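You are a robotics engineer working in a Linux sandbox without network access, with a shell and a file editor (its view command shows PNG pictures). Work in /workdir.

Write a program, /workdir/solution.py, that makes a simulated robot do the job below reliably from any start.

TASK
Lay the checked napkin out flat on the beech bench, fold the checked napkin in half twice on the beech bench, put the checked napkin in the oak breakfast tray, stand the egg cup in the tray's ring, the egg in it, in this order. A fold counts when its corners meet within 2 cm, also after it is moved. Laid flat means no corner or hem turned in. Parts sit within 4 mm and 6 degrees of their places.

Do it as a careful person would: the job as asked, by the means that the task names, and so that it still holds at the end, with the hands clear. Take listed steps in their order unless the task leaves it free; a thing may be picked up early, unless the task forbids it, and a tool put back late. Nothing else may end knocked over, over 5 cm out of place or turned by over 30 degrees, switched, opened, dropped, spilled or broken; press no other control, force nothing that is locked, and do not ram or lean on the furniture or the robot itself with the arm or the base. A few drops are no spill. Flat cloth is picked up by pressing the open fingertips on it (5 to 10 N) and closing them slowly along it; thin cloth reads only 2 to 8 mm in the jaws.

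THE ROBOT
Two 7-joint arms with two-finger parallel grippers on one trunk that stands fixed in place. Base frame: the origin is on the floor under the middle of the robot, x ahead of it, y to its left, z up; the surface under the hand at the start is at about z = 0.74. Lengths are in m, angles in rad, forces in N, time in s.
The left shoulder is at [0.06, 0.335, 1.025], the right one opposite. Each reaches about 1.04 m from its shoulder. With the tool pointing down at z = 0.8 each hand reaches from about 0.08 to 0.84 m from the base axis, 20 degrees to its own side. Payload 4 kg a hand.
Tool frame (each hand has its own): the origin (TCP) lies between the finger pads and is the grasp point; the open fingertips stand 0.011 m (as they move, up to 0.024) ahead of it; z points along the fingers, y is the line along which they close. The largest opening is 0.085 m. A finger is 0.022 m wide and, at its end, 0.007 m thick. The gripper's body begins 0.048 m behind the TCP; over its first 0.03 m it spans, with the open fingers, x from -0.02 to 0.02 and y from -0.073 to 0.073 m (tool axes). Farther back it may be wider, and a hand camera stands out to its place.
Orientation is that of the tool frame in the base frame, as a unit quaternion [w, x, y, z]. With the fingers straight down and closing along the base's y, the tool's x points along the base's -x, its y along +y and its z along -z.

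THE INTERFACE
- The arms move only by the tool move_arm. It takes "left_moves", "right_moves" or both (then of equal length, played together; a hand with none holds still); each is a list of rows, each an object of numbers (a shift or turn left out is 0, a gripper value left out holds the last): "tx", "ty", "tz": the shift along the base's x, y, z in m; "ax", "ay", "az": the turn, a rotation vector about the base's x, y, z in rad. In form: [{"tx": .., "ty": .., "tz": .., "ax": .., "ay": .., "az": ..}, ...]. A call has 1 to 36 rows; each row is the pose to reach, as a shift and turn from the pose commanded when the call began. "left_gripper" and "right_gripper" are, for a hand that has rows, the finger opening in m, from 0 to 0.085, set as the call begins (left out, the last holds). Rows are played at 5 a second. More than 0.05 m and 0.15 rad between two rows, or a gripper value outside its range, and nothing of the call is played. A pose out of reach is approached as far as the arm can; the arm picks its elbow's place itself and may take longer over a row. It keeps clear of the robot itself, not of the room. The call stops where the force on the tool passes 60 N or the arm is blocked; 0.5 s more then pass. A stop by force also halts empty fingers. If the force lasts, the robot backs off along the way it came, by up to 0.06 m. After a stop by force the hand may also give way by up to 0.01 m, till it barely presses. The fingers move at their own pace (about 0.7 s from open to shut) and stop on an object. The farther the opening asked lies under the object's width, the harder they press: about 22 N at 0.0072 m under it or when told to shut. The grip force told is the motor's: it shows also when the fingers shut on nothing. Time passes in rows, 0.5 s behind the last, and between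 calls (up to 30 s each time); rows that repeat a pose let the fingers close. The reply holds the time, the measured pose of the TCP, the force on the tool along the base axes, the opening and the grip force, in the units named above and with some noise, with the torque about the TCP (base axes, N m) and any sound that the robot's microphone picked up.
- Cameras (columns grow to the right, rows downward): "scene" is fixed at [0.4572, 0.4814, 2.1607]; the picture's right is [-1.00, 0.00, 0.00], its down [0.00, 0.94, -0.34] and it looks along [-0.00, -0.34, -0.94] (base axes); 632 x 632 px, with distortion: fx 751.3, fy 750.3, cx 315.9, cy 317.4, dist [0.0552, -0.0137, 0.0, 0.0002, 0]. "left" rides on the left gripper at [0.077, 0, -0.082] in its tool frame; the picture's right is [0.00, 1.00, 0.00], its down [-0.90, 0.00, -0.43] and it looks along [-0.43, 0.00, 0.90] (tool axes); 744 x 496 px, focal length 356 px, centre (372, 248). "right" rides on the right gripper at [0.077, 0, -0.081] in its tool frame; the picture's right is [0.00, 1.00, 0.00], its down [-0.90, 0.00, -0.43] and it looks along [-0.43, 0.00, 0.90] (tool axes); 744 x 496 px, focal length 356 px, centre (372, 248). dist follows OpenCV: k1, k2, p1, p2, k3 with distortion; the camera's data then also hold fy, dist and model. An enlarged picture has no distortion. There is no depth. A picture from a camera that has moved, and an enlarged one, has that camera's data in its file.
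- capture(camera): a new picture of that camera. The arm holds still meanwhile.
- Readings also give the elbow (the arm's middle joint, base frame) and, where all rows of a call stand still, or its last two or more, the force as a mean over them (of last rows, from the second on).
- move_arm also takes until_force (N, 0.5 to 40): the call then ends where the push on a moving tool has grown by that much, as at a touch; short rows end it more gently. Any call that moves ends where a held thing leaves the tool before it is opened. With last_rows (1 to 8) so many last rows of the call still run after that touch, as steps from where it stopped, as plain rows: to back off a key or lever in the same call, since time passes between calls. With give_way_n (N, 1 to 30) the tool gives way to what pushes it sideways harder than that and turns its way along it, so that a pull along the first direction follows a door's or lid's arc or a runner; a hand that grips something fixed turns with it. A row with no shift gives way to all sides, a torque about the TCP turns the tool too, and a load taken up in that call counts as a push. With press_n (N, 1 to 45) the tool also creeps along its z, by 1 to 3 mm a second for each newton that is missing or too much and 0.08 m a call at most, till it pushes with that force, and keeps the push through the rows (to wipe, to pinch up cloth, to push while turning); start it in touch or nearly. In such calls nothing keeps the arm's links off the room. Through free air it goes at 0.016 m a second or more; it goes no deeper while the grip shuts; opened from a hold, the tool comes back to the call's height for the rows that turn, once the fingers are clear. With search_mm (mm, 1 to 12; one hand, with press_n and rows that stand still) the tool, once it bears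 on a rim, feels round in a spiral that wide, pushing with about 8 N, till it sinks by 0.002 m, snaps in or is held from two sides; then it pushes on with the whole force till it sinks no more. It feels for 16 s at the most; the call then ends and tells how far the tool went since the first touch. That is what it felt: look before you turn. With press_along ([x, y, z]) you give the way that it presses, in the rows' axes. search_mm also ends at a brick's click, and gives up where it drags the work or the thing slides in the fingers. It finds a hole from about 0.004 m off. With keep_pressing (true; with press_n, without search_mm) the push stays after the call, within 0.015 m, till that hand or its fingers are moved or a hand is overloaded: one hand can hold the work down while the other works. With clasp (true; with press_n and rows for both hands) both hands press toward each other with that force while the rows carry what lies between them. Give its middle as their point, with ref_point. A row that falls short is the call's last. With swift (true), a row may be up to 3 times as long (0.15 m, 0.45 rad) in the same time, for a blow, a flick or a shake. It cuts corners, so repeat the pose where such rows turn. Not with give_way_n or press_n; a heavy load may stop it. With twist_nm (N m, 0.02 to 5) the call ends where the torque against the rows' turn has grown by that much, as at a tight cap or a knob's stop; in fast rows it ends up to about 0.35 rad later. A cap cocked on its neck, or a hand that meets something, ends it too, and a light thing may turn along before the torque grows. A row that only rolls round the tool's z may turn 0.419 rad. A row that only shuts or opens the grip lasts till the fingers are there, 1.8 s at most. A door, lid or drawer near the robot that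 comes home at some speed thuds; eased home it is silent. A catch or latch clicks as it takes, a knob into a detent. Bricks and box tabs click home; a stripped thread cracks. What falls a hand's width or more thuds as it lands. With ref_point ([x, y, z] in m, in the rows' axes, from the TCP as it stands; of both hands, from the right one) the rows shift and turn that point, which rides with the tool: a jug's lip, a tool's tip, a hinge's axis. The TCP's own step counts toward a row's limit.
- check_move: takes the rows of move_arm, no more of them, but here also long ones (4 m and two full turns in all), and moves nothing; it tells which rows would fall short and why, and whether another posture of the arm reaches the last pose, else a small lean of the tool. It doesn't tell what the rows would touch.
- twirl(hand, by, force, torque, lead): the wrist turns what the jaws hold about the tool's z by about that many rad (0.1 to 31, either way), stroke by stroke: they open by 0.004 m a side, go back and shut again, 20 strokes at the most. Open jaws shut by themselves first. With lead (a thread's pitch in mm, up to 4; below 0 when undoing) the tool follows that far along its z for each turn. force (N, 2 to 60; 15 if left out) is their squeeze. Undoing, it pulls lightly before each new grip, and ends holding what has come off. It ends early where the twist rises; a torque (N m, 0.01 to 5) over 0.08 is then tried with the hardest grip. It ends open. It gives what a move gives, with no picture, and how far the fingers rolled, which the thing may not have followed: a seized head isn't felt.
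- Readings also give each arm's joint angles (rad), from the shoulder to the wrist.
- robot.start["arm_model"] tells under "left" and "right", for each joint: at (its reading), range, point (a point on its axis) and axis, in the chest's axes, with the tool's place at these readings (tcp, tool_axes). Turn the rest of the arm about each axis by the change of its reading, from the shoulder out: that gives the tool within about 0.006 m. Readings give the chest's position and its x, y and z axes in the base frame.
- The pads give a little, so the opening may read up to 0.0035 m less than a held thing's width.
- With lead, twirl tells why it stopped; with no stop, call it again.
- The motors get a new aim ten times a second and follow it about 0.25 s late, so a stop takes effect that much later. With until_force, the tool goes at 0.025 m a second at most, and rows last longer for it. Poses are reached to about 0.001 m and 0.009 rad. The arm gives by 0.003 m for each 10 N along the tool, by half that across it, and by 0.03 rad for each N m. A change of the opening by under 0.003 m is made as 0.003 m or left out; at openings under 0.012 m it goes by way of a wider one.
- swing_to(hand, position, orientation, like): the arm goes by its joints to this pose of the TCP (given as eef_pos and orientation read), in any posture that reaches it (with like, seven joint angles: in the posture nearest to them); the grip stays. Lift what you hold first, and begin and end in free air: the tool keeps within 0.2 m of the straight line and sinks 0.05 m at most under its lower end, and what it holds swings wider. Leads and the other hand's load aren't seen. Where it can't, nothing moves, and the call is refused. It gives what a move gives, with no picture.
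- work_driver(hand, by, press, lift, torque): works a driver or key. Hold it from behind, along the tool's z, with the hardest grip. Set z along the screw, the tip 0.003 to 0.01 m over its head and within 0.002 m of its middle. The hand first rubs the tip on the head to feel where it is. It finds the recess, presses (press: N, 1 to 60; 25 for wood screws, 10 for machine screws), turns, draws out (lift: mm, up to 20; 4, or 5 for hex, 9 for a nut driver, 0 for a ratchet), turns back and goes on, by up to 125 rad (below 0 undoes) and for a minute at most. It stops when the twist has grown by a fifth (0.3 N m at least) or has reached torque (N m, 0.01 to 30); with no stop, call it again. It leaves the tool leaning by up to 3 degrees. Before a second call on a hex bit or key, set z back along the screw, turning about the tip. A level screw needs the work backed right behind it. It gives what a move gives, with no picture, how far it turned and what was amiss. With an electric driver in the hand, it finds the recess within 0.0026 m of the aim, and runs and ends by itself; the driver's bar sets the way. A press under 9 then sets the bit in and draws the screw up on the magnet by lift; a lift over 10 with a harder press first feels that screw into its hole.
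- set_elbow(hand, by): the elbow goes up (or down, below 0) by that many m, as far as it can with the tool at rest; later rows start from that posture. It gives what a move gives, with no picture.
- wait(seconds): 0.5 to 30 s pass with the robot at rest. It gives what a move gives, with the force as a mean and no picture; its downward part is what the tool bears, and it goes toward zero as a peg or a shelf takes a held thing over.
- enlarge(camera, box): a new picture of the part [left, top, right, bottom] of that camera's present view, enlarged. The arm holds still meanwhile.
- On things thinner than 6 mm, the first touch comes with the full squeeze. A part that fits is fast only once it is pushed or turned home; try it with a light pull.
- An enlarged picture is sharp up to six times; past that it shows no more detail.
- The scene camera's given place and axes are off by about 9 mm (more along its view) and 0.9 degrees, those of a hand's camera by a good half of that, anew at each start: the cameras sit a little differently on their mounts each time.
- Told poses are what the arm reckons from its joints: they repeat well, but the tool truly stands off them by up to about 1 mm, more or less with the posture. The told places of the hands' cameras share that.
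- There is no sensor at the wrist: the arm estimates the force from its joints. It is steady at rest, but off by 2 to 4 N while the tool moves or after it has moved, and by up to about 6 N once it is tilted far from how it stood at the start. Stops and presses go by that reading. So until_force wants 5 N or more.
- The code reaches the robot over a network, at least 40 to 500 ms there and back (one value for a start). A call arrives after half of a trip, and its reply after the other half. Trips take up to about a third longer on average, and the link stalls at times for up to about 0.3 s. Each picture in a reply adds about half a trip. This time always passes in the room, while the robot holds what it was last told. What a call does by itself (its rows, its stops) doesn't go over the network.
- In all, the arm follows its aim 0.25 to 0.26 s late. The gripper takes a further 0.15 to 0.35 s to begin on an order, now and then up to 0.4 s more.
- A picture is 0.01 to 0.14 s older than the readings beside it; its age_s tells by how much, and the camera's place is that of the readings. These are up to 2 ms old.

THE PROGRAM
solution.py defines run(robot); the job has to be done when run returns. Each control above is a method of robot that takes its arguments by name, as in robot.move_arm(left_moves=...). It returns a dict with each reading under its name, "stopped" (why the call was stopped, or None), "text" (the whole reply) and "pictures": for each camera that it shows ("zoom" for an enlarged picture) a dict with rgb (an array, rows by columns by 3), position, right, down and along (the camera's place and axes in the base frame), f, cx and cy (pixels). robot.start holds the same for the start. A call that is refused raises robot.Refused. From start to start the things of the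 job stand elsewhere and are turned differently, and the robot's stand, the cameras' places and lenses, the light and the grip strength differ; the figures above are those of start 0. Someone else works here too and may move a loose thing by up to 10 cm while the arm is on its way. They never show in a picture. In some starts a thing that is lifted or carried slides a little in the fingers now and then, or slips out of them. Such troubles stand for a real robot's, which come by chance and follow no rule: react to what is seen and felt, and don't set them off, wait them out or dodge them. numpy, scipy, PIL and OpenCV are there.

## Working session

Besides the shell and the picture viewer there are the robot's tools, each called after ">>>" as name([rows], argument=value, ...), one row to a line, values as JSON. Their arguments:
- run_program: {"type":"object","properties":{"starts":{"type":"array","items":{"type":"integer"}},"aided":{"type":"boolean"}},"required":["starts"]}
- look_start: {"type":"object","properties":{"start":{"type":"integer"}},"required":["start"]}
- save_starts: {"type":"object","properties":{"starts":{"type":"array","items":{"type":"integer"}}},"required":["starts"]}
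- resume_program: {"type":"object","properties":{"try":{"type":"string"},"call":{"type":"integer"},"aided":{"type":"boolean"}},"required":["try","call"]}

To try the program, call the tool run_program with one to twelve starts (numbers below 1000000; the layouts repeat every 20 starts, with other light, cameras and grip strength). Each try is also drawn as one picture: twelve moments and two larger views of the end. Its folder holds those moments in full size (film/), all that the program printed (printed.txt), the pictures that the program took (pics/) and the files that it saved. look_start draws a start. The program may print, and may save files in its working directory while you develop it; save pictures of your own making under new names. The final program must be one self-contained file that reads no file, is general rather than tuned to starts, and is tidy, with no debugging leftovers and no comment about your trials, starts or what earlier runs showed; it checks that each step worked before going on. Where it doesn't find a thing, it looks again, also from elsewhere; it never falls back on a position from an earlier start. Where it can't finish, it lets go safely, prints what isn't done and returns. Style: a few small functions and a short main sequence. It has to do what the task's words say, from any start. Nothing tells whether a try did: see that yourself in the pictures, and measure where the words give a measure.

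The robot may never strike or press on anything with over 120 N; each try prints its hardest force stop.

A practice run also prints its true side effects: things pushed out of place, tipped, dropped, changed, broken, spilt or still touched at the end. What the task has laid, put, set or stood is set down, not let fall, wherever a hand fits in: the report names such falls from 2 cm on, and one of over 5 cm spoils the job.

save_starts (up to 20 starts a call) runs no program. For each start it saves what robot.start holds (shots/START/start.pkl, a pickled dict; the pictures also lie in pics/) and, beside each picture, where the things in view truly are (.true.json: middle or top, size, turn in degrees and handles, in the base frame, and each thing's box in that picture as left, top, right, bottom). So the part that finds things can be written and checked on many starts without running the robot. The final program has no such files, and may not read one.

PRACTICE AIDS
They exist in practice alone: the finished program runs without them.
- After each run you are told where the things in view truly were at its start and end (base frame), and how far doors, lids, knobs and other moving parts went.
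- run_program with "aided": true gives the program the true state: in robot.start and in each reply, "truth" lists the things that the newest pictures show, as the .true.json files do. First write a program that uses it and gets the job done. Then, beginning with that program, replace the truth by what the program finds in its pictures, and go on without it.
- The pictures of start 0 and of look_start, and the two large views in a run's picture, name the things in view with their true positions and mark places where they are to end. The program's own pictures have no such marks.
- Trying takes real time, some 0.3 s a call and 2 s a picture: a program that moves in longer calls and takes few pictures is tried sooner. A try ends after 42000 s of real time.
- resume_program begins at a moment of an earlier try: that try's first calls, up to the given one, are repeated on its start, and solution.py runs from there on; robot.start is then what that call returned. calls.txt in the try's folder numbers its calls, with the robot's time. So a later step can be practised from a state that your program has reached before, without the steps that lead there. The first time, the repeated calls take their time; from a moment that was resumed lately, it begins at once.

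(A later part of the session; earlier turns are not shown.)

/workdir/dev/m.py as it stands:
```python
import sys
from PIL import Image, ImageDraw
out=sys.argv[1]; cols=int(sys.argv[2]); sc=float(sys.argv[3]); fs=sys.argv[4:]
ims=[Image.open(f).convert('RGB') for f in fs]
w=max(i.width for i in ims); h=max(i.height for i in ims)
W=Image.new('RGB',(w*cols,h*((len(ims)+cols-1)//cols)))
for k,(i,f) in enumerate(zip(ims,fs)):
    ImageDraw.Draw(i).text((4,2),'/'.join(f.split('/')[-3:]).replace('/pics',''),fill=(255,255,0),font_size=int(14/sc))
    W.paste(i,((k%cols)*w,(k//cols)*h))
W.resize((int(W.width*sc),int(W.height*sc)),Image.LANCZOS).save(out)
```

```bash
cd /workdir; cat dev/p1_vision.py
```

```text
"""Spread and fold the napkin, lay it in the tray, then set the egg cup in its ring and the egg in the cup."""
from collections import namedtuple

import cv2
import numpy as np
from scipy import ndimage
from scipy.optimize import least_squares
from scipy.spatial.transform import Rotation

HANDS = ('left', 'right')
SIDE = {'left': 1, 'right': -1}
BENCH = 0.74                    # height of the bench top
NAPKIN = 0.374                  # side of the napkin as it lies
CHECK = 0.03                    # period of its stripes
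HEM = 0.01                      # width of the stripe along each hem
TRAY = np.array([0.32, 0.244, 0.762])      # length and width inside the rim, and the rim's height
TRAY_FLOOR = 0.746
RIM = 0.008                     # thickness of the tray's rim
BOARD = np.array([0.11, 0.2, 0.75])
OPEN = 0.085                    # widest opening of the jaws
TIP = 0.024                     # how far the shut fingertips stand ahead of the TCP


# ---------------------------------------------------------------- geometry

def unit(angle):
    return np.array([np.cos(angle), np.sin(angle)])


def bearing(v):
    return np.arctan2(v[1], v[0])


def wrap(angle, mid=0.0, period=2 * np.pi):
    return mid + (angle - mid + period / 2) % period - period / 2


def norm(v):
    return np.linalg.norm(v, axis=-1)


def along(v):
    return v / norm(v)[..., None]


def left_of(v):
    return v[..., ::-1] * [-1, 1]


def lifted(xy, z):
    xy = np.asarray(xy, float)
    return np.concatenate([xy, np.broadcast_to(z, xy.shape[:-1])[..., None]], -1)


# ---------------------------------------------------------------- pictures

def axes(pic):
    return np.array([pic['right'], pic['down'], pic['along']])


def project(pic, points):
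    q = (points - pic['position']) @ axes(pic).T
    return q[..., :2] / np.maximum(q[..., 2:], 1e-3) * pic['f'] + [pic['cx'], pic['cy']]


def pixels(image, px):
    return ndimage.map_coordinates(image, [px[..., 1] - 0.5, px[..., 0] - 0.5], order=1, mode='nearest')


def remounted(pic, fix):
    """The picture with its camera shifted by fix[:3] and turned by fix[3:], in the camera's own axes."""
    right, down, ahead = Rotation.from_rotvec(fix[3:] @ axes(pic)).apply(axes(pic))
    return dict(pic, position=pic['position'] + fix[:3] @ axes(pic), right=right, down=down, along=ahead)


def mount_error(pic, to_base):
    """How a hand camera truly sits, from the edges of the open finger pads in its picture."""
    edges = [((0.0111, 0.0438, -0.022), (0.0111, 0.0438, 0.008), (0, 1, 0)),
             ((-0.0111, 0.0425, -0.019), (-0.0111, 0.0425, 0.007), (-1, 0, 0)),
             ((-0.007, 0.0425, 0.011), (0.007, 0.0425, 0.011), (0, 0, 1))]
    model = np.array([np.linspace((a, n), (b, n), 14) * [1, s, 1] for s in (1, -1) for a, b, n in edges])
    points = to_base(model[:, :, 0].reshape(-1, 3))
    px = project(pic, points)
    normal = along(left_of(np.gradient(px.reshape(6, -1, 2), axis=1).reshape(-1, 2)))
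    brighter = project(pic, to_base((model[:, :, 0] + 0.001 * model[:, :, 1]).reshape(-1, 3))) - px
    normal *= np.sign(np.sum(normal * brighter, 1))[:, None]
    grey = pic['rgb'].astype(np.float32).mean(-1)
    shifts = np.mgrid[-12:12.1:0.75, -12:12.1:0.75, -24:25:2].reshape(3, -1).T / 1000
    q, n = project(pic, points[::2] - (shifts @ axes(pic))[:, None]), 2.5 * normal[::2]
    soft = cv2.GaussianBlur(np.log(grey + 4), (0, 0), 1.5)
    fix = np.r_[shifts[np.argmax(np.tanh(3 * (pixels(soft, q + n) - pixels(soft, q - n))).mean(1))], 0, 0, 0]
    grey, n = cv2.GaussianBlur(grey, (0, 0), 0.7), normal[:, None]
    for reach in (4, 2.5):
        q = project(remounted(pic, fix), points)[:, None] + np.arange(-reach, reach, 0.1)[:, None] * n
        found = q[np.arange(len(q)), np.argmax(pixels(grey, q + n) - pixels(grey, q - n), 1)]
        fix = least_squares(lambda f: np.r_[np.sum((project(remounted(pic, f), points) - found) * normal, 1), f[3:] / 0.004],
                            fix, loss='soft_l1', f_scale=0.5, x_scale=1e-3).x
    return fix


def past_fingers(pic, to_base, opening=OPEN):
    """Mask of the pixels that the fingers leave free."""
    free, shut = np.ones(pic['rgb'].shape[:2], np.uint8), 1 - opening / OPEN
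    sections = [(0.0125, 0.0125, 0.0415, 0.052), (-0.005, 0.013, 0.0415, 0.059), (-0.04, 0.02, 0.0415, 0.078)]
    for side in (1, -1):
        box = np.array([(s * x, side * (y - 0.0415 * shut), z + 0.013 * shut) for z, x, *ys in sections for y in ys for s in (1, -1)])
        cv2.fillConvexPoly(free, cv2.convexHull(project(pic, to_base(box)).astype(np.int32)), 0)
    free[int(project(pic, to_base(np.array([0.0, 0, -0.018])))[1]):] = 0
    return free


class Top:
    """A picture redrawn as seen from straight above, on the plane at height z: rows run along x, columns along y."""

    def __init__(self, pic, centre, half, z=BENCH + 0.002, res=0.001):
        self.res, self.origin = res, np.asarray(centre[:2]) - half
        n = int(2 * half / res)
        px = project(pic, lifted(self.xy(np.mgrid[:n, :n].transpose(1, 2, 0)), z)).astype(np.float32) - 0.5
        self.seen = cv2.remap(pic['free'], px, None, cv2.INTER_NEAREST) > 0
        self.seen[[0, -1]] = self.seen[:, [0, -1]] = False
        self.rgb = cv2.remap(np.ascontiguousarray(pic['rgb']), px, None, cv2.INTER_LINEAR, borderMode=cv2.BORDER_REPLICATE)
        self.log = np.log(cv2.GaussianBlur(self.rgb.astype(np.float32), (0, 0), 0.8) + 4)
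        r, g, b = self.log.transpose(2, 0, 1)
        self.red, self.tan, self.light = r - g, g - b, (r + g + b) / 3

    def xy(self, ij):
        return self.origin + np.asarray(ij) * self.res

    def at(self, image, xy):
        ij = (xy - self.origin) / self.res
        return ndimage.map_coordinates(image.astype(np.float32), [ij[..., 0], ij[..., 1]], order=1, mode='nearest')


def blur(image, sigma):
    return cv2.GaussianBlur(image.astype(np.float32), (0, 0), sigma)


def disc(radius):
    return cv2.getStructuringElement(cv2.MORPH_ELLIPSE, (2 * max(1, round(radius)) + 1,) * 2)


def grow(mask, radius):
    return cv2.dilate(mask.astype(np.uint8), disc(radius)) > 0


def shrink(mask, radius):
    return cv2.erode(mask.astype(np.uint8), disc(radius)) > 0


def biggest(mask, weight):
    labels, n = ndimage.label(mask)
    return labels == 1 + np.argmax(ndimage.sum(weight, labels, range(1, n + 1))) if n else mask


# ---------------------------------------------------------------- seeing the napkin

Corner = namedtuple('Corner', 'xy back ahead index match')    # back and ahead: its two sides, going anticlockwise
Hem = namedtuple('Hem', 'ends ways sense clean')              # a stretch from a corner on, its ways run anticlockwise


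def napkin_mask(top):
    mm = 0.001 / top.res
    lit = top.seen & (top.light > 3.2)
    if not lit.any():
        return None
    redder = top.red - top.tan
    checks = lit & (redder > max(0.5, np.percentile(redder[lit], 20) + 0.6)) & (top.red > 0.55)
    checks = grow(shrink(checks, 1.5 * mm), 1.5 * mm)
    near = biggest(grow(checks, 24 * mm), checks)
    checks &= near
    if checks.sum() < 600 * mm * mm:
        return None
    core = shrink(grow(checks, 24 * mm), 25 * mm)
    cloth = np.median(top.tan[core])
    around = grow(near, 15 * mm) & ~near & top.seen & (top.tan > cloth + 0.12)
    wood = np.median(top.tan[around]) if around.any() else cloth + 0.3
    sure = near & top.seen & (blur(top.tan, 1.5 * mm) < cloth + 0.25 * (wood - cloth)) | core
    sure = biggest(grow(shrink(sure, 2 * mm), 2 * mm), checks)
    rim = grow(sure, 8 * mm) & ~grow(sure, 3 * mm) & top.seen
    wood = (blur(np.minimum(top.tan, wood) * rim, 8 * mm) + 0.01 * wood) / (blur(rim, 8 * mm) + 0.01)
    mask = grow(sure, 6 * mm) & top.seen & (top.tan < (cloth + wood) / 2) | shrink(sure, 2 * mm)
    mask &= grow(shrink(mask, 2 * mm), 3 * mm)
    return ndimage.binary_fill_holes(biggest(mask, checks))


def outline(top, mask):
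    """The mask's border, anticlockwise, one point a millimetre."""
    c = max(cv2.findContours(mask.astype(np.uint8), cv2.RETR_EXTERNAL, cv2.CHAIN_APPROX_NONE)[0], key=len)[:, 0, ::-1]
    c = ndimage.gaussian_filter1d(top.xy(c), 1.5, axis=0, mode='wrap')
    if np.sum(left_of(c) * np.roll(c, -1, 0)) < 0:
        c = c[::-1]
    c = c - 0.5 * top.res * left_of(along(np.roll(c, -2, 0) - np.roll(c, 2, 0) + 1e-9))
    c = np.vstack([c, c[:1]])
    s = np.r_[0, np.cumsum(norm(np.diff(c, axis=0)))]
    return np.stack([np.interp(np.arange(0, s[-1], 0.001), s, k) for k in c.T], 1)


def stripes(depth):
    """The pattern at a depth from a hem: 1 in the hem's own colour, -1 in the other."""
    return np.clip(2 * np.sin((HEM - depth) * 2 * np.pi / CHECK), -1, 1)


def standard(v):
    v = v - v.mean(-1, keepdims=True)
    return v / (norm(v)[..., None] + 1e-6)


class Cloth:
    """The napkin in one picture: its outline, its corners and its stripes."""

    def __init__(self, top, mask):
        self.top, self.mask, self.dye = top, mask, np.exp(-top.red)
        self.edge = outline(top, mask)
        self.centre = (self.edge.min(0) + self.edge.max(0)) / 2
        self.whole = top.seen[grow(mask, 10)].all()
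        self.area = mask.sum() * top.res ** 2
        n = len(self.edge)
        back, ahead = along(np.roll(self.edge, 30, 0) - self.edge), along(np.roll(self.edge, -30, 0) - self.edge)
        bend = np.where(np.sum(left_of(ahead) * back, 1) > 0, np.sum(back * ahead, 1), -1)
        tips = [i for i in range(n) if bend[i] > -0.65 and bend[i] == bend[np.arange(i - 25, i + 26) % n].max()]
        in_sight = shrink(top.seen, 7)
        self.tips = [self.corner_at(i) for i in tips if top.at(in_sight, self.piece(i - 30, i + 30)).all()]
        self.way = along(ndimage.gaussian_filter1d(self.edge, 12, axis=0, order=1, mode='wrap'))
        depth = np.arange(0.002, 0.033, 0.001)
        band = top.at(self.dye, self.edge[:, None] + depth[:, None] * left_of(self.way)[:, None])
        self.hemlike = standard(ndimage.uniform_filter1d(band, 30, axis=0, mode='wrap')) @ standard(stripes(depth))

    def piece(self, i, j):
        return self.edge[np.arange(i, j) % len(self.edge)]

    def corner_at(self, i):
        """A tip of the outline, and how well its stripes match those at a true corner."""
        sides = self.piece(i - 42, i - 6)[::-1], self.piece(i + 7, i + 43)
        back, ahead = (along(np.polyfit(np.arange(36), s, 1)[0]) for s in sides)
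        lengths = np.linalg.lstsq(np.stack([back, -ahead], 1), sides[1].mean(0) - sides[0].mean(0), rcond=None)[0]
        xy = sides[0].mean(0) + lengths[0] * back
        u, v = np.mgrid[0.003:0.048:0.0015, 0.003:0.048:0.0015].reshape(2, -1)
        grid = xy + u[:, None] * back + v[:, None] * ahead
        if norm(xy - self.edge[i]) > 0.012:
            return Corner(self.edge[i], back, ahead, i, 0.0)
        dye = standard(self.top.at(self.dye, grid))
        return Corner(xy, back, ahead, i, np.sqrt(2) * min(abs(dye @ standard(stripes(d))) for d in (u, v)))

    def promise(self, tip):
        """How likely a tip is a free corner: true to the pattern, crisp and far out."""
        offsets = [(self.piece(tip.index + i, tip.index + i + 35) - tip.xy) @ left_of(side) for i, side in ((-35, tip.back), (0, tip.ahead))]
        return tip.match - min(0.5, 250 * np.sqrt(np.mean(np.square(offsets)))) + 12 * norm(tip.xy - self.edge.mean(0))

    def hem_match(self, a, b):
        """How well the stripes along the outline from corner a to corner b match a hem, at the worst place."""
        match = self.hemlike[np.arange(a.index + 30, a.index + (b.index - a.index) % len(self.edge) - 30) % len(self.edge)]
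        return max(match.min(), -match.max()) if len(match) > 70 else 0.0

    def hems(self):
        """The long stretches of hem that run straight from a tip."""
        found = []
        for tip in self.tips:
            for sense, side in ((1, tip.ahead), (-1, tip.back)):
                i = (tip.index + sense * np.arange(40, 345)) % len(self.edge)
                match = self.hemlike[i] * np.sign(self.hemlike[i[0]])
                n = np.argmin(np.r_[(match > 0.3) & (sense * self.way[i] @ side > 0.8), False])
                if n < 190 or match[:n].mean() < 0.62:
                    continue
                ways = self.way[i[0]], self.way[i[n - 15]]
                end = self.edge[i[n - 1]] + 0.015 * sense * ways[1]
                mate = self.tip_near(end, 0.03) if n > 280 else None
                found.append(Hem((tip.xy, mate.xy if mate else end), ways, sense, tip.match + (mate.match if mate else 0)))
        return found

    def four_tips(self, facing=0.0):
        """The tips at the corners of the box; None if one is lacking."""
        tips = [self.tip_near(xy, 0.05) for xy in self.box(facing)]
        return tips if all(tips) else None

    def box(self, facing=0.0):
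        """The corners of the least rectangle round the outline, anticlockwise from the near left one."""
        box = cv2.boxPoints(cv2.minAreaRect(self.edge.astype(np.float32))).astype(float)
        return np.array(sorted(box, key=lambda xy: wrap(bearing(xy - box.mean(0)) - facing, 1.5 * np.pi)))

    def tip_near(self, xy, reach):
        return min((t for t in self.tips if norm(t.xy - xy) < reach), key=lambda t: norm(t.xy - xy), default=None)

    def stripe_phase(self, xy, direction, depths=(0.008, 0.038)):
        """Distance from xy, a point on the outline, along its direction to the nearest middle of a red stripe."""
        s = np.arange(-0.04, 0.0401, 0.001)
        band = xy + s[:, None, None] * direction + np.arange(*depths, 0.001)[:, None] * left_of(direction)
        weight = np.exp(-0.5 * (s / 0.015) ** 2)[:, None] * self.top.at(shrink(self.mask & self.top.seen, 2), band)
        k = np.broadcast_to(2 * np.pi / CHECK * s[:, None], weight.shape)
        rows = np.concatenate([np.stack([np.cos(k), np.sin(k)], -1), np.broadcast_to(np.eye(k.shape[1]), k.shape + k.shape[1:])], -1)
        root = np.sqrt(weight).ravel()
        c = np.linalg.lstsq(rows.reshape(root.size, -1) * root[:, None], -self.top.at(self.dye, band).ravel() * root, rcond=None)[0]
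        return bearing(c) * CHECK / (2 * np.pi)

    def stripe_border(self, xy, inward, to_red):
        """The point near xy, on the outline, where a red stripe begins if one goes the way to_red."""
        s = np.arange(-0.03, 0.03, 0.0005)
        band = xy + s[:, None, None] * to_red + np.arange(0.003, 0.018, 0.001)[:, None] * inward
        step = ndimage.gaussian_filter1d(self.top.at(self.top.red, band).mean(1), 3, order=1)
        return xy + s[np.argmax(step * np.exp(-0.5 * (s / 0.014) ** 2))] * to_red


def see_napkin(pic, centre, half, res=0.001, height=0.002):
    top = Top(pic, centre, half, BENCH + height, res)
    mask = napkin_mask(top)
    return None if mask is None else Cloth(top, mask)


# ---------------------------------------------------------------- seeing the tray and the board

Frame = namedtuple('Frame', 'xy turn match')


def rectangle(size, frame):
    ex = unit(frame.turn)
    return frame.xy + np.array([(1, 1), (-1, 1), (-1, -1), (1, -1)]) * size[:2] / 2 @ np.array([ex, left_of(ex)])


def depth_in(size, frame, xy):
    """How far a point lies inside a rectangle; below 0 outside it."""
    return cv2.pointPolygonTest(rectangle(size, frame).astype(np.float32), tuple(map(float, xy)), True)


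def find_rectangle(pic, size, centre, half, step):
    """Where the light steps up (or down, below 0) going out over all four sides of a rectangle of this size."""
    best = Frame(np.asarray(centre, float), 0.0, 0.0)
    for res, turns in ((0.003, np.arange(-0.7, 0.71, 0.035)), (0.001, np.arange(-0.035, 0.036, 0.007))):
        top = Top(pic, best.xy, half, size[2], res)
        light = np.where(top.seen, top.light, np.nan)
        a, b, n = round(size[0] / 2 / res), round(size[1] / 2 / res), len(light)
        found = []
        for turn in best.turn + turns:
            warp = cv2.getRotationMatrix2D((n / 2, n / 2), -np.degrees(turn), 1)
            gx, gy = np.tanh(np.nan_to_num(np.gradient(cv2.warpAffine(light, warp, (n, n), borderValue=np.nan))) / step)
            gx, gy = ndimage.uniform_filter1d(gx, 2 * b, 1), ndimage.uniform_filter1d(gy, 2 * a, 0)
            score = (gx[2 * a:, b:-b] - gx[:-2 * a, b:-b] + gy[a:-a, 2 * b:] - gy[a:-a, :-2 * b]) / 4
            i, j = (np.unravel_index(np.argmax(score), score.shape) + np.array([a, b]) - n / 2) * res
            found.append(Frame(top.xy(n / 2) + i * unit(turn) + j * left_of(unit(turn)), turn, float(score.max())))
        best, half = max(found, key=lambda f: f.match), max(size[:2]) / 2 + 0.02
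    return best


# ---------------------------------------------------------------- seeing the round things

# level: height of the widest circle over the foot; hue: weights of the red, tan and light by which it stands out;
# hold: height of the fingertips on it; early: how much too soon the hand may be stopped when it is set in its place
Round = namedtuple('Round', 'name radius level hue hold early')
CUP = Round('egg cup', 0.025, 0.042, (-0.5, -0.5, 0), 0.022, 0.004)
EGG = Round('egg', 0.0215, 0.026, (2, 0.7, 0.15), 0.016, 0.009)
RING = Round('ring', 0.03, 0.01, (-0.6, 0.6, 0.15), None, None)
Circle = namedtuple('Circle', 'xy match')


def find_circle(pic, thing, centre, half, floor):
    """The middle of a round thing that stands at height floor: where its hue steps down all round."""
    for res, gap, step in ((0.0015, 0.003, 0.05), (0.0004, 0.0012, 0.15)):
        top = Top(pic, centre, half + thing.radius + gap, floor + thing.level, res)
        hue = blur(np.dot(np.stack([top.red, top.tan, top.light], -1), thing.hue), 0.0006 / res)
        hue[~top.seen | grow(shrink(top.red - top.tan > 0.45, 0.002 / res), 0.008 / res)] = np.nan
        ways = unit(np.arange(48) * np.pi / 24).T
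        steps = (np.subtract(*(np.roll(hue, np.rint(-r / res * way).astype(int), (0, 1)) for r in (thing.radius - gap, thing.radius + gap)))
                 for way in ways)
        edge = int((thing.radius + gap) / res)
        score = sum(np.nan_to_num(np.tanh(s / step)) for s in steps)[edge:-edge, edge:-edge] / len(ways)
        centre = top.xy(np.add(np.unravel_index(np.argmax(score), score.shape), edge))
        match, half = score.max() if res > 0.001 else match, 0.004
    return Circle(centre, match)
```

```bash
cd /workdir; cat dev/p2_arms.py dev/p4_egg.py dev/log.py dev/x24.py
```

```text
# ---------------------------------------------------------------- moving the arms

class Trouble(Exception):
    """A step did not go as planned."""


def pose(xy, height, heading=0.0, lean=(0, 0)):
    """Place of the shut fingertips over the bench, bearing of the camera's side, and the fingers' lean to x and y."""
    return np.array([xy[0], xy[1], BENCH + height, heading, *lean], float)


def raised(p, by):
    return p + [0, 0, by, 0, 0, 0]


def moved(p, by):
    return p + [by[0], by[1], 0, 0, 0, 0]


def attitude(p):
    return Rotation.from_rotvec([p[5], -p[4], 0]) * Rotation.from_euler('xz', [np.pi, p[3]])


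def behind(p, distance):
    return p[:3] - distance * attitude(p).apply([0, 0, 1])


def shoulder(hand):
    return np.array([0.06, SIDE[hand] * 0.335, 1.025])


def reaches(hand, p, margin=0.0):
    return 0.235 + margin < norm(behind(p, TIP + 0.31) - shoulder(hand)) < 0.71 - margin


def leaned(hand, p, way=None):
    """The pose, with the fingers leaning (only along way, if given) as far as the arm's reach needs."""
    way = along(p[:2] - shoulder(hand)[:2]) if way is None else way
    tries = (p + [0, 0, 0, 0, *(sign * lean * way)] for lean in np.arange(0, 1.1, 0.02) for sign in (1, -1))
    return next((q for q in tries if reaches(hand, q)), p)


def round_shoulder(hand, a, b):
    """A pose half-way from a to b; where that way passes too near the shoulder, one that leads round it."""
    way = np.linspace(a, b, 21)
    wrists = np.array([behind(p, TIP + 0.31) for p in way]) - shoulder(hand)
    i = np.argmin(norm(wrists))
    return moved(way[i], (0.27 - norm(wrists[i, :2])) * along(wrists[i, :2])) if norm(wrists[i]) < 0.234 else way[10]


def easy(hand, xy, heading, period=2 * np.pi):
    """The heading, as the wrist takes it with the least twist."""
    return wrap(heading, bearing(xy - shoulder(hand)[:2]) - 0.3 * SIDE[hand], period)


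def above(xy, height):
    """A pose from which the hand's camera looks down on xy; it keeps back from the wall shelf."""
    x = min(xy[0] - 0.07, 0.5)
    return pose((x, xy[1]), height, 0, (0.28 + (xy[0] - 0.07 - x) / (height + 0.15), 0))


def parked(hand):
    return pose((0.42, SIDE[hand] * 0.48), 0.28)


class Arms:
    """Both arms and their cameras, worked by poses."""

    def __init__(self, robot):
        self.robot, self.reply = robot, robot.start
        self.aim = {h: self.pose(h) for h in HANDS}
        self.grip = {h: OPEN for h in HANDS}
        self.mount = {h: mount_error(robot.start['pictures'][h], self.to_base(h)) for h in HANDS}
        for hand in HANDS:
            if self.reply[hand + '_joint angles'][2] > 0:
                self.swing(hand, parked(hand))

    def attitude(self, hand):
        return Rotation.from_quat(np.roll(self.reply[hand + '_orientation'], -1))

    def to_base(self, hand):
        return lambda points: self.attitude(hand).apply(points) + self.reply[hand + '_eef_pos']

    def pose(self, hand):
        down = self.attitude(hand).apply([0, 0, 1])
        p = np.r_[self.to_base(hand)([0, 0, TIP]), 0, np.arccos(np.clip(-down[2], -1, 1)) * unit(bearing(down))]
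        forearm = bearing(behind(p, TIP + 0.31) - self.reply[hand + '_elbow'])
        heading = -(attitude(p).inv() * self.attitude(hand)).as_rotvec()[2]
        p[3] = wrap(heading, forearm - SIDE[hand] * self.reply[hand + '_joint angles'][6])
        return p

    def opening(self, hand):
        return self.reply[hand + '_opening']

    def holds(self, hand):
        return self.opening(hand) > self.grip[hand] + (0.0015 if self.grip[hand] else 0.0007)

    def row(self, hand, p):
        shift = behind(p, TIP) - behind(self.aim[hand], TIP)
        turn = (attitude(p) * attitude(self.aim[hand]).inv()).as_rotvec()
        return dict(zip(('tx', 'ty', 'tz', 'ax', 'ay', 'az'), np.r_[shift, turn].tolist()))

    def play(self, paths, grip=None, **mode):
        if grip is not None:
            self.grip.update({h: float(grip) for h in paths})
            mode.update({h + '_gripper': float(grip) for h in paths})
        for i in range(0, len(next(iter(paths.values()))), 36):
            self.reply = self.robot.move_arm(**{h + '_moves': [self.row(h, p) for p in path[i:i + 36]]
                                                for h, path in paths.items()}, **mode)
            self.aim.update({h: raised(self.pose(h), -0.0003 * mode.get('press_n', 0)) for h in paths})
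            if 'until_force' in mode:
                return
            if self.reply['stopped']:
                raise Trouble(self.reply['stopped'])
            for hand, path in paths.items():
                goal = path[:i + 36][-1]
                if 'press_n' not in mode and norm(self.aim[hand][:3] - goal[:3]) > 0.012 + 0.25 * (goal[2] - BENCH):
                    raise Trouble('a hand fell short of its place')

    def go(self, goals, grip=None, step=0.045, rest=0, **mode):
        """Move each hand named in goals in straight lines through its poses."""
        ways = {h: np.array([self.aim[h]] + [leaned(h, p) for p in np.atleast_2d(g)]) for h, g in goals.items()}
        legs = np.diff(list(ways.values()), axis=1)
        turning = abs(legs[..., 3]) + norm(legs[..., 4:])
        rows = np.maximum((norm(legs[..., :3]) + TIP * norm(legs[..., 4:])) / step, turning / 0.145).max(0)
        marks = np.r_[0, np.cumsum(np.maximum(1, np.ceil(rows)))]
        times = np.arange(1, marks[-1] + 1 + rest)
        self.play({h: np.stack([np.interp(times, marks, k) for k in way.T], 1) for h, way in ways.items()}, grip, **mode)

    def still(self, hands, rows=1, grip=None, **mode):
        self.play({h: [self.aim[h]] * rows for h in hands}, grip, **mode)

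    def lift(self, hands, by, grip=None, step=0.025):
        self.go({h: raised(self.aim[h], by) for h in hands}, grip, step)

    def travel(self, goals, grip=OPEN):
        """Go through free air: rise first, keep off the shoulder, and come down only at the end."""
        def route(hand, start, goal):
            level = max(min(start[2], goal[2]), BENCH + 0.1)
            a, b = (raised(p, max(0, level - p[2])) for p in (start, goal))
            return [a, round_shoulder(hand, a, b), b, goal]
        self.go({h: route(h, self.aim[h], p) for h, p in goals.items()}, grip, rest=1)

    def swing(self, hand, p):
        """Go to a pose by the joints, into the usual posture."""
        like = [-0.15, 0.3, -0.5, 1.55, 0.15, 1.33, -SIDE[hand] * p[3] - 0.3]
        self.reply = self.robot.swing_to(hand=hand, position=behind(p, TIP).tolist(), like=list(map(float, like)),
                                         orientation=np.roll(attitude(p).as_quat(), 1).tolist())
        self.aim[hand] = self.pose(hand)

    def look(self, hand):
        pic = remounted(self.robot.capture(camera=hand)['pictures'][hand], self.mount[hand])
        return dict(pic, free=past_fingers(pic, self.to_base(hand), self.opening(hand)))

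    def look_at(self, xy, height, hand=None):
        """A picture of a place on the bench, with the other hand out of the way."""
        hand = hand or ('left' if xy[1] > 0.02 else 'right')
        self.travel({h: above(xy, height) if h == hand else parked(h) for h in HANDS})
        return self.look(hand)


# ---------------------------------------------------------------- the egg cup and the egg

CLEAR = 0.072                   # height over the bench at which a carried thing's foot clears the egg
SEEN = 0.8                      # match from which a circle is believed
IN_CUP = TRAY_FLOOR + 0.02      # height of the egg's foot in the cup


def floor_at(site, xy):
    return BOARD[2] if depth_in(BOARD, site.board, xy) > -0.003 else TRAY_FLOOR if depth_in(TRAY, site.tray, xy) > 0 else BENCH


def search(arms, site, thing, guess):
    """Roughly where a round thing stands; where it is not near the guess, the rest of the bench is looked over."""
    for xy in (guess, site.board.xy, site.middle, site.tray.xy, site.board.xy + (0.2, 0), site.board.xy + (0, -0.15)):
        seen = find_circle(arms.look_at(xy, 0.24), thing, xy, 0.2, floor_at(site, xy))
        if seen.match > SEEN:
            return seen.xy
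    raise Trouble(f'the {thing.name} is not in sight')


def standing_back(p):
    """The pose from which the camera looks nearly straight down on what is under p."""
    return moved(p, -(0.055 + 0.04 * norm(p[4:])) * unit(p[3]))


def stance(hand, xy, lean):
    """A pose over xy with this lean, from which the hand can look and go down; None if it has none."""
    for heading in bearing(xy - shoulder(hand)[:2]) + SIDE[hand] * np.array([0, -0.5, 0.5, -1, 1, -1.5]):
        p = pose(xy, CLEAR + 0.028, heading, lean * unit(heading))
        if all(reaches(hand, q, 0.012) for q in (p, raised(p, -CLEAR), standing_back(p))):
            return p


def carrier(start, goal):
    """The hand that can carry a thing upright from start to goal with the least lean, and that lean."""
    for lean in np.arange(0, 0.8, 0.03):
        for hand in HANDS:
            if all(stance(hand, xy, lean) is not None for xy in (start, goal)):
                return hand, lean
    raise Trouble('no hand reaches both places')


def sight(arms, hand, p, thing, floor):
    """Where a round thing near p stands, as seen from straight above."""
    for _ in range(3):
        arms.travel({hand: standing_back(p)}, None)
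        seen = find_circle(arms.look(hand), thing, p[:2], 0.11, floor)
        if seen.match < SEEN:
            break
        if norm(seen.xy - p[:2]) < 0.015:
            return seen.xy
        p = np.r_[seen.xy, p[2:]]
    raise Trouble(f'the {thing.name} is not where it was')


def grasp(arms, site, hand, p, thing):
    """Take the thing near p and lift it; gives the height of the fingertips over its foot."""
    arms.travel({h: standing_back(p) if h == hand else parked(h) for h in HANDS})
    xy = sight(arms, hand, p, thing, floor_at(site, p[:2]))
    floor, hold, width = floor_at(site, xy), thing.hold + 0.011 * norm(p[4:]), 2 * thing.radius
    low = np.r_[xy, floor + hold, p[3:]]
    if not reaches(hand, low):
        raise Trouble(f'the {thing.name} was moved')
    arms.go({hand: np.r_[xy, p[2:]]}, width + 0.021, rest=2)
    arms.go({hand: low}, until_force=9)
    seen = find_circle(arms.look(hand), thing, xy, 0.03, floor)
    if norm(arms.aim[hand][:3] - low[:3]) > 0.005 or seen.match < 0.4 or norm(seen.xy - xy) > 0.007:
        raise Trouble(f'the {thing.name} is not between the fingers')
    arms.go({hand: low}, width + 0.008)
    arms.still([hand], 3, width - 0.008)
    arms.go({hand: [raised(low, 0.02), raised(low, BENCH + CLEAR - floor)]}, step=0.02)
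    if not arms.holds(hand):
        raise Trouble(f'the {thing.name} is not in the hand')
    return hold


def lower(arms, hand, xy, height):
    """Lower the held thing at xy until it is borne. Gives how far over that height the fingertips then stand."""
    low = np.r_[xy, height, arms.aim[hand][3:]]
    arms.go({hand: [np.r_[xy, arms.aim[hand][2:]], raised(low, 0.028)]}, step=0.02, rest=2)
    arms.go({hand: raised(low, -0.01)}, step=0.003, until_force=5)
    return arms.aim[hand][2] - height


def let_go(arms, hand):
    width = arms.opening(hand)
    for more in (0.004, 0.018):
        arms.still([hand], 2, min(OPEN, width + more))
    arms.lift([hand], 0.08)


def set_aside(arms, site):
    """Bring the hands up, and stand what one of them holds at the free place. Gives that place, if one did."""
    arms.go({h: raised(p, max(0, BENCH + 0.1 - p[2])) for h, p in arms.aim.items()}, step=0.025)
    xy = site.middle - (0.08, 0)
    for hand in filter(arms.holds, HANDS):
        arms.travel({hand: np.r_[xy, arms.aim[hand][2:]]}, None)
        lower(arms, hand, xy, BENCH + 0.02)
        let_go(arms, hand)
        return xy


def stand_in(arms, site, thing, holder, goal, foot, known=None):
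    """Stand the thing in its holder near goal. Gives where the hand let go of it.

    `known` is such a place for the holder itself; it is truer than sight as long as the two agree.
    """
    start = site.board.xy
    for _ in range(6):
        try:
            start = search(arms, site, thing, start)
            hand, lean = carrier(start, goal)
            hold = grasp(arms, site, hand, stance(hand, start, lean), thing)
            over = stance(hand, goal, lean)
            goal = sight(arms, hand, over, holder, TRAY_FLOOR)
            if not arms.holds(hand):
                raise Trouble(f'the {thing.name} slipped')
            xy = known if known is not None and norm(known - goal) < 0.004 else goal
            if lower(arms, hand, xy, foot + hold) > thing.early:
                raise Trouble(f'the {thing.name} is borne too high')
            placed, start = arms.aim[hand][:2], goal
            let_go(arms, hand)
            if norm(sight(arms, hand, np.r_[goal, over[2:]], thing, foot) - goal) > 0.006:
                raise Trouble(f'the {thing.name} does not sit in the {holder.name}')
            return placed
        except Trouble as trouble:
            print(f'placing the {thing.name}:', trouble)
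            aside = set_aside(arms, site)
            start = start if aside is None else aside
    raise Trouble(f'the {thing.name} would not go into the {holder.name}')


# ================= DEV
import time, json, pickle, traceback
class Logged:
    def __init__(s, robot, limit=400):
        s.r = robot; s.start = robot.start; s.Refused = robot.Refused; s.n = 0; s.t0 = time.time(); s.log = open('log.txt', 'w'); s.limit = limit; s.held = False
        s.truth = {t['name'] + ('' if 'centre' in t else ' top'): t for t in robot.start.get('truth') or []}; s.t = robot.start['time_s']; s.tb = s.t
    def __getattr__(s, name):
        def call(**k):
            if s.t - s.tb > s.limit: raise SystemError('time limit')
            r = getattr(s.r, name)(**k); s.n += 1; s.t = r.get('time_s') or s.t
            extra = [l for l in r['text'].split('\n') if not l.startswith(('left_', 'right_', 'chest', 'time_s', 'left joints', 'right joints', 'stopped in'))]
            fr = [f.name for f in traceback.extract_stack()[:-1] if f.filename.endswith('solution.py') and f.name not in ('play', 'run', 'wrapped')]
            args = {a: (len(v) if isinstance(v, list) and a.endswith('moves') else v) for a, v in k.items()}
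            s.log.write(f"[{s.n}] {'>'.join(fr[-3:])} t={s.t} real={time.time()-s.t0:.0f} {args} {(r.get('stopped') or '')[:90]} " + ' | '.join(f"{h[0]} {r[h+'_eef_pos']} F{r[h+'_contact_force']} o{r[h+'_opening']} g{r[h+'_grip_force']} q7 {r[h+'_joint angles'][6]}" for h in HANDS if h+'_eef_pos' in r) + str(extra if 'left_eef_pos' in r and extra else '') + '\n')
            if 'left_eef_pos' in r and (extra or r.get('stopped') and 'seat' not in fr): print(f'  [{s.n}]', fr[-3:], (r.get('stopped') or '')[:70], extra)
            held = any(r.get(h + '_grip_force', 0) > 8 and r[h + '_opening'] > 0.03 for h in HANDS)
            for t in r.get('truth') or []:
                key = t['name'] + ('' if 'centre' in t else ' top'); old = s.truth.get(key); s.truth[key] = t
                if t['name'] == 'checked napkin': s.log.write(f"      NAPKIN {(np.array(t['own_corners'])*1000).round().astype(int).tolist()} {t['lies_open']} {t['top_z']}\n")
                elif old and 'centre' in t and norm(np.subtract(old['centre'], t['centre'])) > 0.003 and not s.held and not held: print(f'  [{s.n}] MOVED', key, old['centre'], t['centre'], t.get('tilt'))
            s.log.flush(); s.held = held if 'left_eef_pos' in r else s.held
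            return r
        return call
    def nap(s, tag=''):
        t = s.truth.get('checked napkin')
        if not t: print(f'[{s.n}] t={s.t}', tag); return
        K = np.array(t['own_corners']); D = norm(K[:, None] - K)
        sides = (norm(K - np.roll(K, 1, 0)) * 1000).round().astype(int).tolist()
        print(f'[{s.n}] t={s.t}', tag, (K * 1000).round().astype(int).tolist(), 'sides', sides, f'max {D.max()*1000:.0f}', t['lies_open'], t['top_z'])

def traced(name, after=None):
    f = globals()[name]
    def wrapped(*a, **k):
        if not after: print('  >', name)
        out = f(*a, **k)
        if after: after(out)
        return out
    globals()[name] = wrapped

def describe(c):
    tips = c.four_tips(); s = f'seen {c.area/NAPKIN**2:.2f}'
    if tips and c.area > 0.85 * NAPKIN ** 2:
        xy = np.array([t.xy for t in tips]); s += f' m{min(t.match for t in tips):.2f} {(norm(xy-np.roll(xy,-1,0))*1000).round().astype(int).tolist()} h{min(c.hem_match(a,b) for a,b in zip(tips,tips[1:]+tips[:1])):.2f}'
    t = R.truth.get('checked napkin')
    if t and t['lies_open'] > 0.85: k = K(); s += f" | {t['lies_open']} {(norm(k - np.roll(k, 1, 0)) * 1000).round().astype(int).tolist()} {t['top_z']}"
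    print(f'[{R.n}] t={R.t:.0f}', s.replace(', ', ' '), end=' ')

def begin(robot, limit=400):
    global R, START
    import os
    R = Logged(robot, limit); START = int(os.getcwd().split('start')[-1]) if 'start' in os.getcwd() else 0
    traced('survey', describe)
    for n in ('fetch',): traced(n)
    return R

def slot():
    import os
    for k in range(200):
        try: os.mkdir(f'/workdir/dev/lock/{k}'); return k
        except FileExistsError: pass

SITES = {100: ((0.5, 0.323, 0.007), (0.404, -0.342, 0)), 89: ((0.455, 0.277, 0.007), (0.342, -0.404, -0.04)), 114: ((0.398, 0.372, 0), (0.302, -0.287, -0.14))}
def resumed(robot, tray=None, board=None, limit=400):
    begin(robot, limit)
    if tray is None and START in SITES: tray, board = SITES[START]
    r = R.wait(seconds=0.5)
    R.start = dict(r, pictures={h: R.capture(camera=h)['pictures'][h] for h in HANDS})
    if tray is None:
        arms = Arms(R); site = Site(arms); print('site', [tuple(np.r_[f.xy, f.turn].round(3).tolist()) for f in (site.tray, site.board)]); return arms, site
    site = Site.__new__(Site); it = iter([Frame(np.array(f[:2]), f[2], 1) for f in (tray, board)])
    globals()['locate'], keep = (lambda *a: next(it)), locate
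    arms = Arms(R); site.__init__(arms); globals()['locate'] = keep
    return arms, site

def K():
    if "checked napkin" not in R.truth: R.truth["checked napkin"] = dict(own_corners=np.zeros((4, 3)), lies_open=0, top_z=0)
    return np.array(R.truth['checked napkin']['own_corners'])

def rel(tag, arms=None):
    k = K(); m = k.mean(0)
    if arms or norm(k[:, None] - k).max() < 0.1:
        c = np.array(R.truth['checked napkin'].get('centre', m)); d = along(c[:2] - m[:2]); a = bearing(d) + np.pi / 4
        k = (k - m) @ np.array([[*unit(a), 0], [*left_of(unit(a)), 0], [0, 0, 1]]).T + m
    print(f'[{R.n}]', tag, mm(k - np.r_[m[:2], BENCH]), f'max {norm(k[:, None] - k).max()*1000:.0f}', 'top', mm(R.truth['checked napkin']['top_z'] - BENCH), mm(m[:2]) if not arms else '')

def mm(v): return str((np.array(v) * 1000).round().astype(int).tolist()).replace(', ', ' ').replace('] [', '|').replace('[[', '[').replace(']]', ']')

def zoom(hands=HANDS):
    for h in hands: R.enlarge(camera=h, box=[252, 190, 492, 380])


def tell(tag, arms, K0):
    print(f'[{R.n}]', tag, mm(K() - K0), [arms.opening(h) for h in HANDS])

def run(robot):
    arms, site = resumed(robot); v = slot()
    cloth = survey(arms, site, site.middle)
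    if cloth.area > 0.7 * NAPKIN ** 2:
        fold_once(arms, site, cloth)
        cloth = survey(arms, site, np.array([0.56, site.y]), 0.4)
    rel('fold 1')
    fold_again(arms, site, cloth)
    survey(arms, site, np.array([0.62, site.y + 0.03]), 0.26); rel('fold 2')
```

```bash
cd /workdir; ls runs/119_start100; cat runs/119_start100/printed.txt; tail -30 runs/119_start100/log.txt; tail -32 runs/119_start100/calls.txt | cut -c1-220; ls runs/119_start100/pics | tail
```

```text
calls.txt
film
film.png
log.txt
pics
printed.txt
solution.py
[5] t=227 seen 0.99 m0.83 [369 378 375 372] h0.78 | 1.0 [377 370 375 374] 0.745 [23] t=264 seen 0.50 [23] fold 1 [153 -110 5|-152 109 2|-153 109 1|154 -109 2] max 377 top 11 [522 -111]
M [14 12] Traceback (most recent call last):
  File "<frozen runpy>", line 203, in _run_module_as_main
  File "<frozen runpy>", line 88, in _run_code
  File "solution.py", line 1179, in run
    fold_again(arms, site, cloth)
    ~~~~~~~~~~^^^^^^^^^^^^^^^^^^^
  File "solution.py", line 917, in fold_again
    clamp_arch(arms, *raise_arch(arms, cloth))
    ~~~~~~~~~~^^^^^^^^^^^^^^^^^^^^^^^^^^^^^^^^
  File "solution.py", line 912, in clamp_arch
    raise Trouble('the hems are not in the jaws')
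<run_path>.Trouble: the hems are not in the jaws
[24] raise_arch>travel>go t=267.6 real=94 {'left_moves': 15, 'right_moves': 15, 'left_gripper': 0.085, 'right_gripper': 0.085}  l [0.6218, 0.0268, 0.8779] F[0.3, -0.4, -0.3] o0.0852 g0.0 q7 -1.525 | r [0.4942, -0.1532, 0.864] F[0.9, -0.9, 1.6] o0.0852 g0.0 q7 -0.051
      NAPKIN [[675, -221, 745], [370, -2, 742], [369, -2, 741], [676, -220, 742]] 0.51 0.751
[25] close_look>travel>go t=269.1 real=95 {'left_moves': 5, 'right_moves': 5, 'left_gripper': 0.085, 'right_gripper': 0.085}  l [0.6231, 0.0278, 0.8781] F[-0.6, 0.5, -1.8] o0.0852 g0.1 q7 -1.522 | r [0.4942, -0.1527, 0.8642] F[1.0, -0.9, 1.5] o0.0852 g0.1 q7 -0.052
      NAPKIN [[675, -221, 745], [370, -2, 742], [369, -2, 741], [676, -220, 742]] 0.51 0.751
[26] raise_arch>close_look>look t=269.1 real=95 {'camera': 'left'}  
      NAPKIN [[675, -221, 745], [370, -2, 742], [369, -2, 741], [676, -220, 742]] 0.51 0.751
[27] pinch>travel>go t=271.6 real=97 {'left_moves': 6, 'left_gripper': 0.039}  l [0.6152, 0.0252, 0.7982] F[0.2, -1.3, -1.7] o0.0389 g0.0 q7 -1.538 | r [0.4942, -0.1527, 0.8642] F[0.9, -0.9, 1.5] o0.0852 g0.1 q7 -0.052
      NAPKIN [[675, -221, 745], [370, -2, 742], [369, -2, 741], [676, -220, 742]] 0.51 0.751
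[28] raise_arch>pinch>go t=272.5 real=98 {'left_moves': 1}  l [0.6148, 0.0233, 0.7683] F[0.4, 0.0, -0.8] o0.0389 g0.0 q7 -1.546 | r [0.4942, -0.1527, 0.8642] F[0.9, -0.9, 1.5] o0.0852 g0.0 q7 -0.052
      NAPKIN [[675, -221, 745], [370, -3, 742], [369, -3, 741], [676, -220, 742]] 0.51 0.751
[29] pinch>shut>still t=273.9 real=104 {'left_moves': 4, 'press_n': 9}  l [0.6156, 0.0233, 0.764] F[-1.5, 0.1, 8.7] o0.0389 g1.2 q7 -1.545 | r [0.494, -0.1527, 0.8643] F[0.9, -0.8, 1.6] o0.0852 g0.1 q7 -0.052
      NAPKIN [[675, -221, 745], [370, -3, 742], [370, -3, 741], [676, -220, 742]] 0.51 0.75
[30] raise_arch>pinch>shut t=275.0 real=108 {'left_moves': 1, 'press_n': 9, 'left_gripper': 0.026}  l [0.6159, 0.0231, 0.7653] F[-0.8, -0.1, 10.4] o0.0269 g2.5 q7 -1.545 | r [0.494, -0.1527, 0.8643] F[1.0, -0.9, 1.5] o0.0852 g0.0 q7 -0.052
      NAPKIN [[674, -216, 746], [375, 1, 742], [374, 0, 741], [676, -216, 743]] 0.5 0.751
[31] raise_arch>pinch>shut t=276.6 real=114 {'left_moves': 1, 'press_n': 9, 'left_gripper': 0.013}  l [0.6167, 0.0226, 0.7657] F[0.1, -0.9, 9.8] o0.012 g1.8 q7 -1.541 | r [0.4941, -0.1527, 0.8643] F[0.9, -0.9, 1.4] o0.0852 g0.0 q7 -0.052
      NAPKIN [[677, -210, 746], [382, 6, 742], [381, 6, 741], [679, -211, 743]] 0.49 0.755
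[32] raise_arch>pinch>shut t=282.1 real=148 {'left_moves': 1, 'press_n': 9, 'left_gripper': 0.0}  l [0.6167, 0.0223, 0.7655] F[1.0, -1.6, 9.0] o0.0031 g4.0 q7 -1.539 | r [0.4941, -0.1527, 0.8643] F[1.0, -0.8, 1.5] o0.0852 g0.0 q7 -0.052
      NAPKIN [[680, -205, 746], [384, 8, 742], [383, 8, 741], [682, -205, 743]] 0.48 0.758
[33] pinch>lift>go t=282.9 real=154 {'left_moves': 1, 'left_gripper': 0.0}  l [0.6146, 0.0241, 0.7659] F[1.7, -1.2, 0.8] o0.0031 g4.1 q7 -1.539 | r [0.4942, -0.1527, 0.8642] F[1.0, -0.8, 1.5] o0.0852 g0.1 q7 -0.052
      NAPKIN [[681, -203, 746], [384, 8, 742], [383, 8, 741], [683, -204, 743]] 0.48 0.759
[34] fold_again>raise_arch>go t=284.6 real=163 {'left_moves': 6}  l [0.6153, 0.0242, 0.8294] F[0.9, -1.5, -1.5] o0.0031 g4.0 q7 -1.527 | r [0.4942, -0.1527, 0.8642] F[1.0, -0.8, 1.5] o0.0852 g0.0 q7 -0.052
      NAPKIN [[685, -185, 746], [399, 17, 742], [395, 17, 741], [688, -187, 744]] 0.45 0.817
[35] fold_again>raise_arch>look t=284.6 real=164 {'camera': 'right'}  
      NAPKIN [[685, -185, 746], [399, 17, 742], [395, 17, 741], [688, -187, 744]] 0.45 0.817
[36] fold_again>clamp_arch>go t=289.3 real=182 {'right_moves': 20, 'right_gripper': 0.045}  l [0.6153, 0.0242, 0.8292] F[0.3, -1.0, -1.1] o0.0031 g4.0 q7 -1.527 | r [0.4967, -0.1186, 0.7842] F[0.5, 0.3, 3.3] o0.0451 g0.0 q7 -0.831
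      NAPKIN [[685, -184, 746], [399, 17, 742], [395, 17, 741], [688, -186, 744]] 0.45 0.817
[37] fold_again>clamp_arch>go t=290.6 real=187 {'right_moves': 4}  l [0.6153, 0.0244, 0.829] F[0.2, -1.0, -1.0] o0.0031 g4.3 q7 -1.527 | r [0.5149, -0.0955, 0.7832] F[1.3, -0.3, 3.9] o0.0451 g0.1 q7 -0.848
      NAPKIN [[685, -184, 746], [399, 17, 742], [395, 17, 741], [688, -186, 744]] 0.45 0.816
[38] fold_again>clamp_arch>still t=292.4 real=195 {'right_moves': 3, 'right_gripper': 0.0}  l [0.6153, 0.0243, 0.8291] F[0.1, -0.9, -1.3] o0.0031 g3.1 q7 -1.527 | r [0.5149, -0.0955, 0.7832] F[1.3, -0.2, 3.9] o0.0 g24.8 q7 -0.848
      NAPKIN [[685, -184, 746], [399, 17, 742], [395, 17, 741], [688, -186, 744]] 0.45 0.816
107 231.6 s capture
108 231.7 s capture
109 234.3 s move_arm
110 235.1 s move_arm
111 236.4 s move_arm
112 238.2 s move_arm
113 239.5 s move_arm
114 245.1 s move_arm
115 246.7 s move_arm
116 250.5 s move_arm
117 254.2 s move_arm
118 255.5 s move_arm
119 256.7 s move_arm
120 261.8 s move_arm
121 261.9 s capture
122 263.7 s move_arm
123 263.8 s capture
124 267.6 s move_arm
125 269.1 s move_arm
126 269.2 s capture
127 271.6 s move_arm
128 272.5 s move_arm
129 273.9 s move_arm
130 275.0 s move_arm
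131 276.6 s move_arm
132 282.1 s move_arm
133 282.9 s move_arm
134 284.6 s move_arm
135 284.7 s capture
136 289.3 s move_arm
137 290.6 s move_arm
138 292.4 s move_arm
137_right.json
137_right.png
152_right.json
152_right.png
155_right.json
155_right.png
158_left.json
158_left.png
168_right.json
168_right.png
```

```bash
cd /workdir; ls runs/119_start100/film; python3 dev/m.py /tmp/a.png 2 1.0 runs/119_start100/pics/168_right.png $(ls runs/119_start100/film/* | tail -3)
```

```text
00_224s.png
01_224s.png
02_236s.png
03_236s.png
04_250s.png
05_250s.png
06_264s.png
07_264s.png
08_282s.png
09_282s.png
10_292s.png
11_292s.png
```

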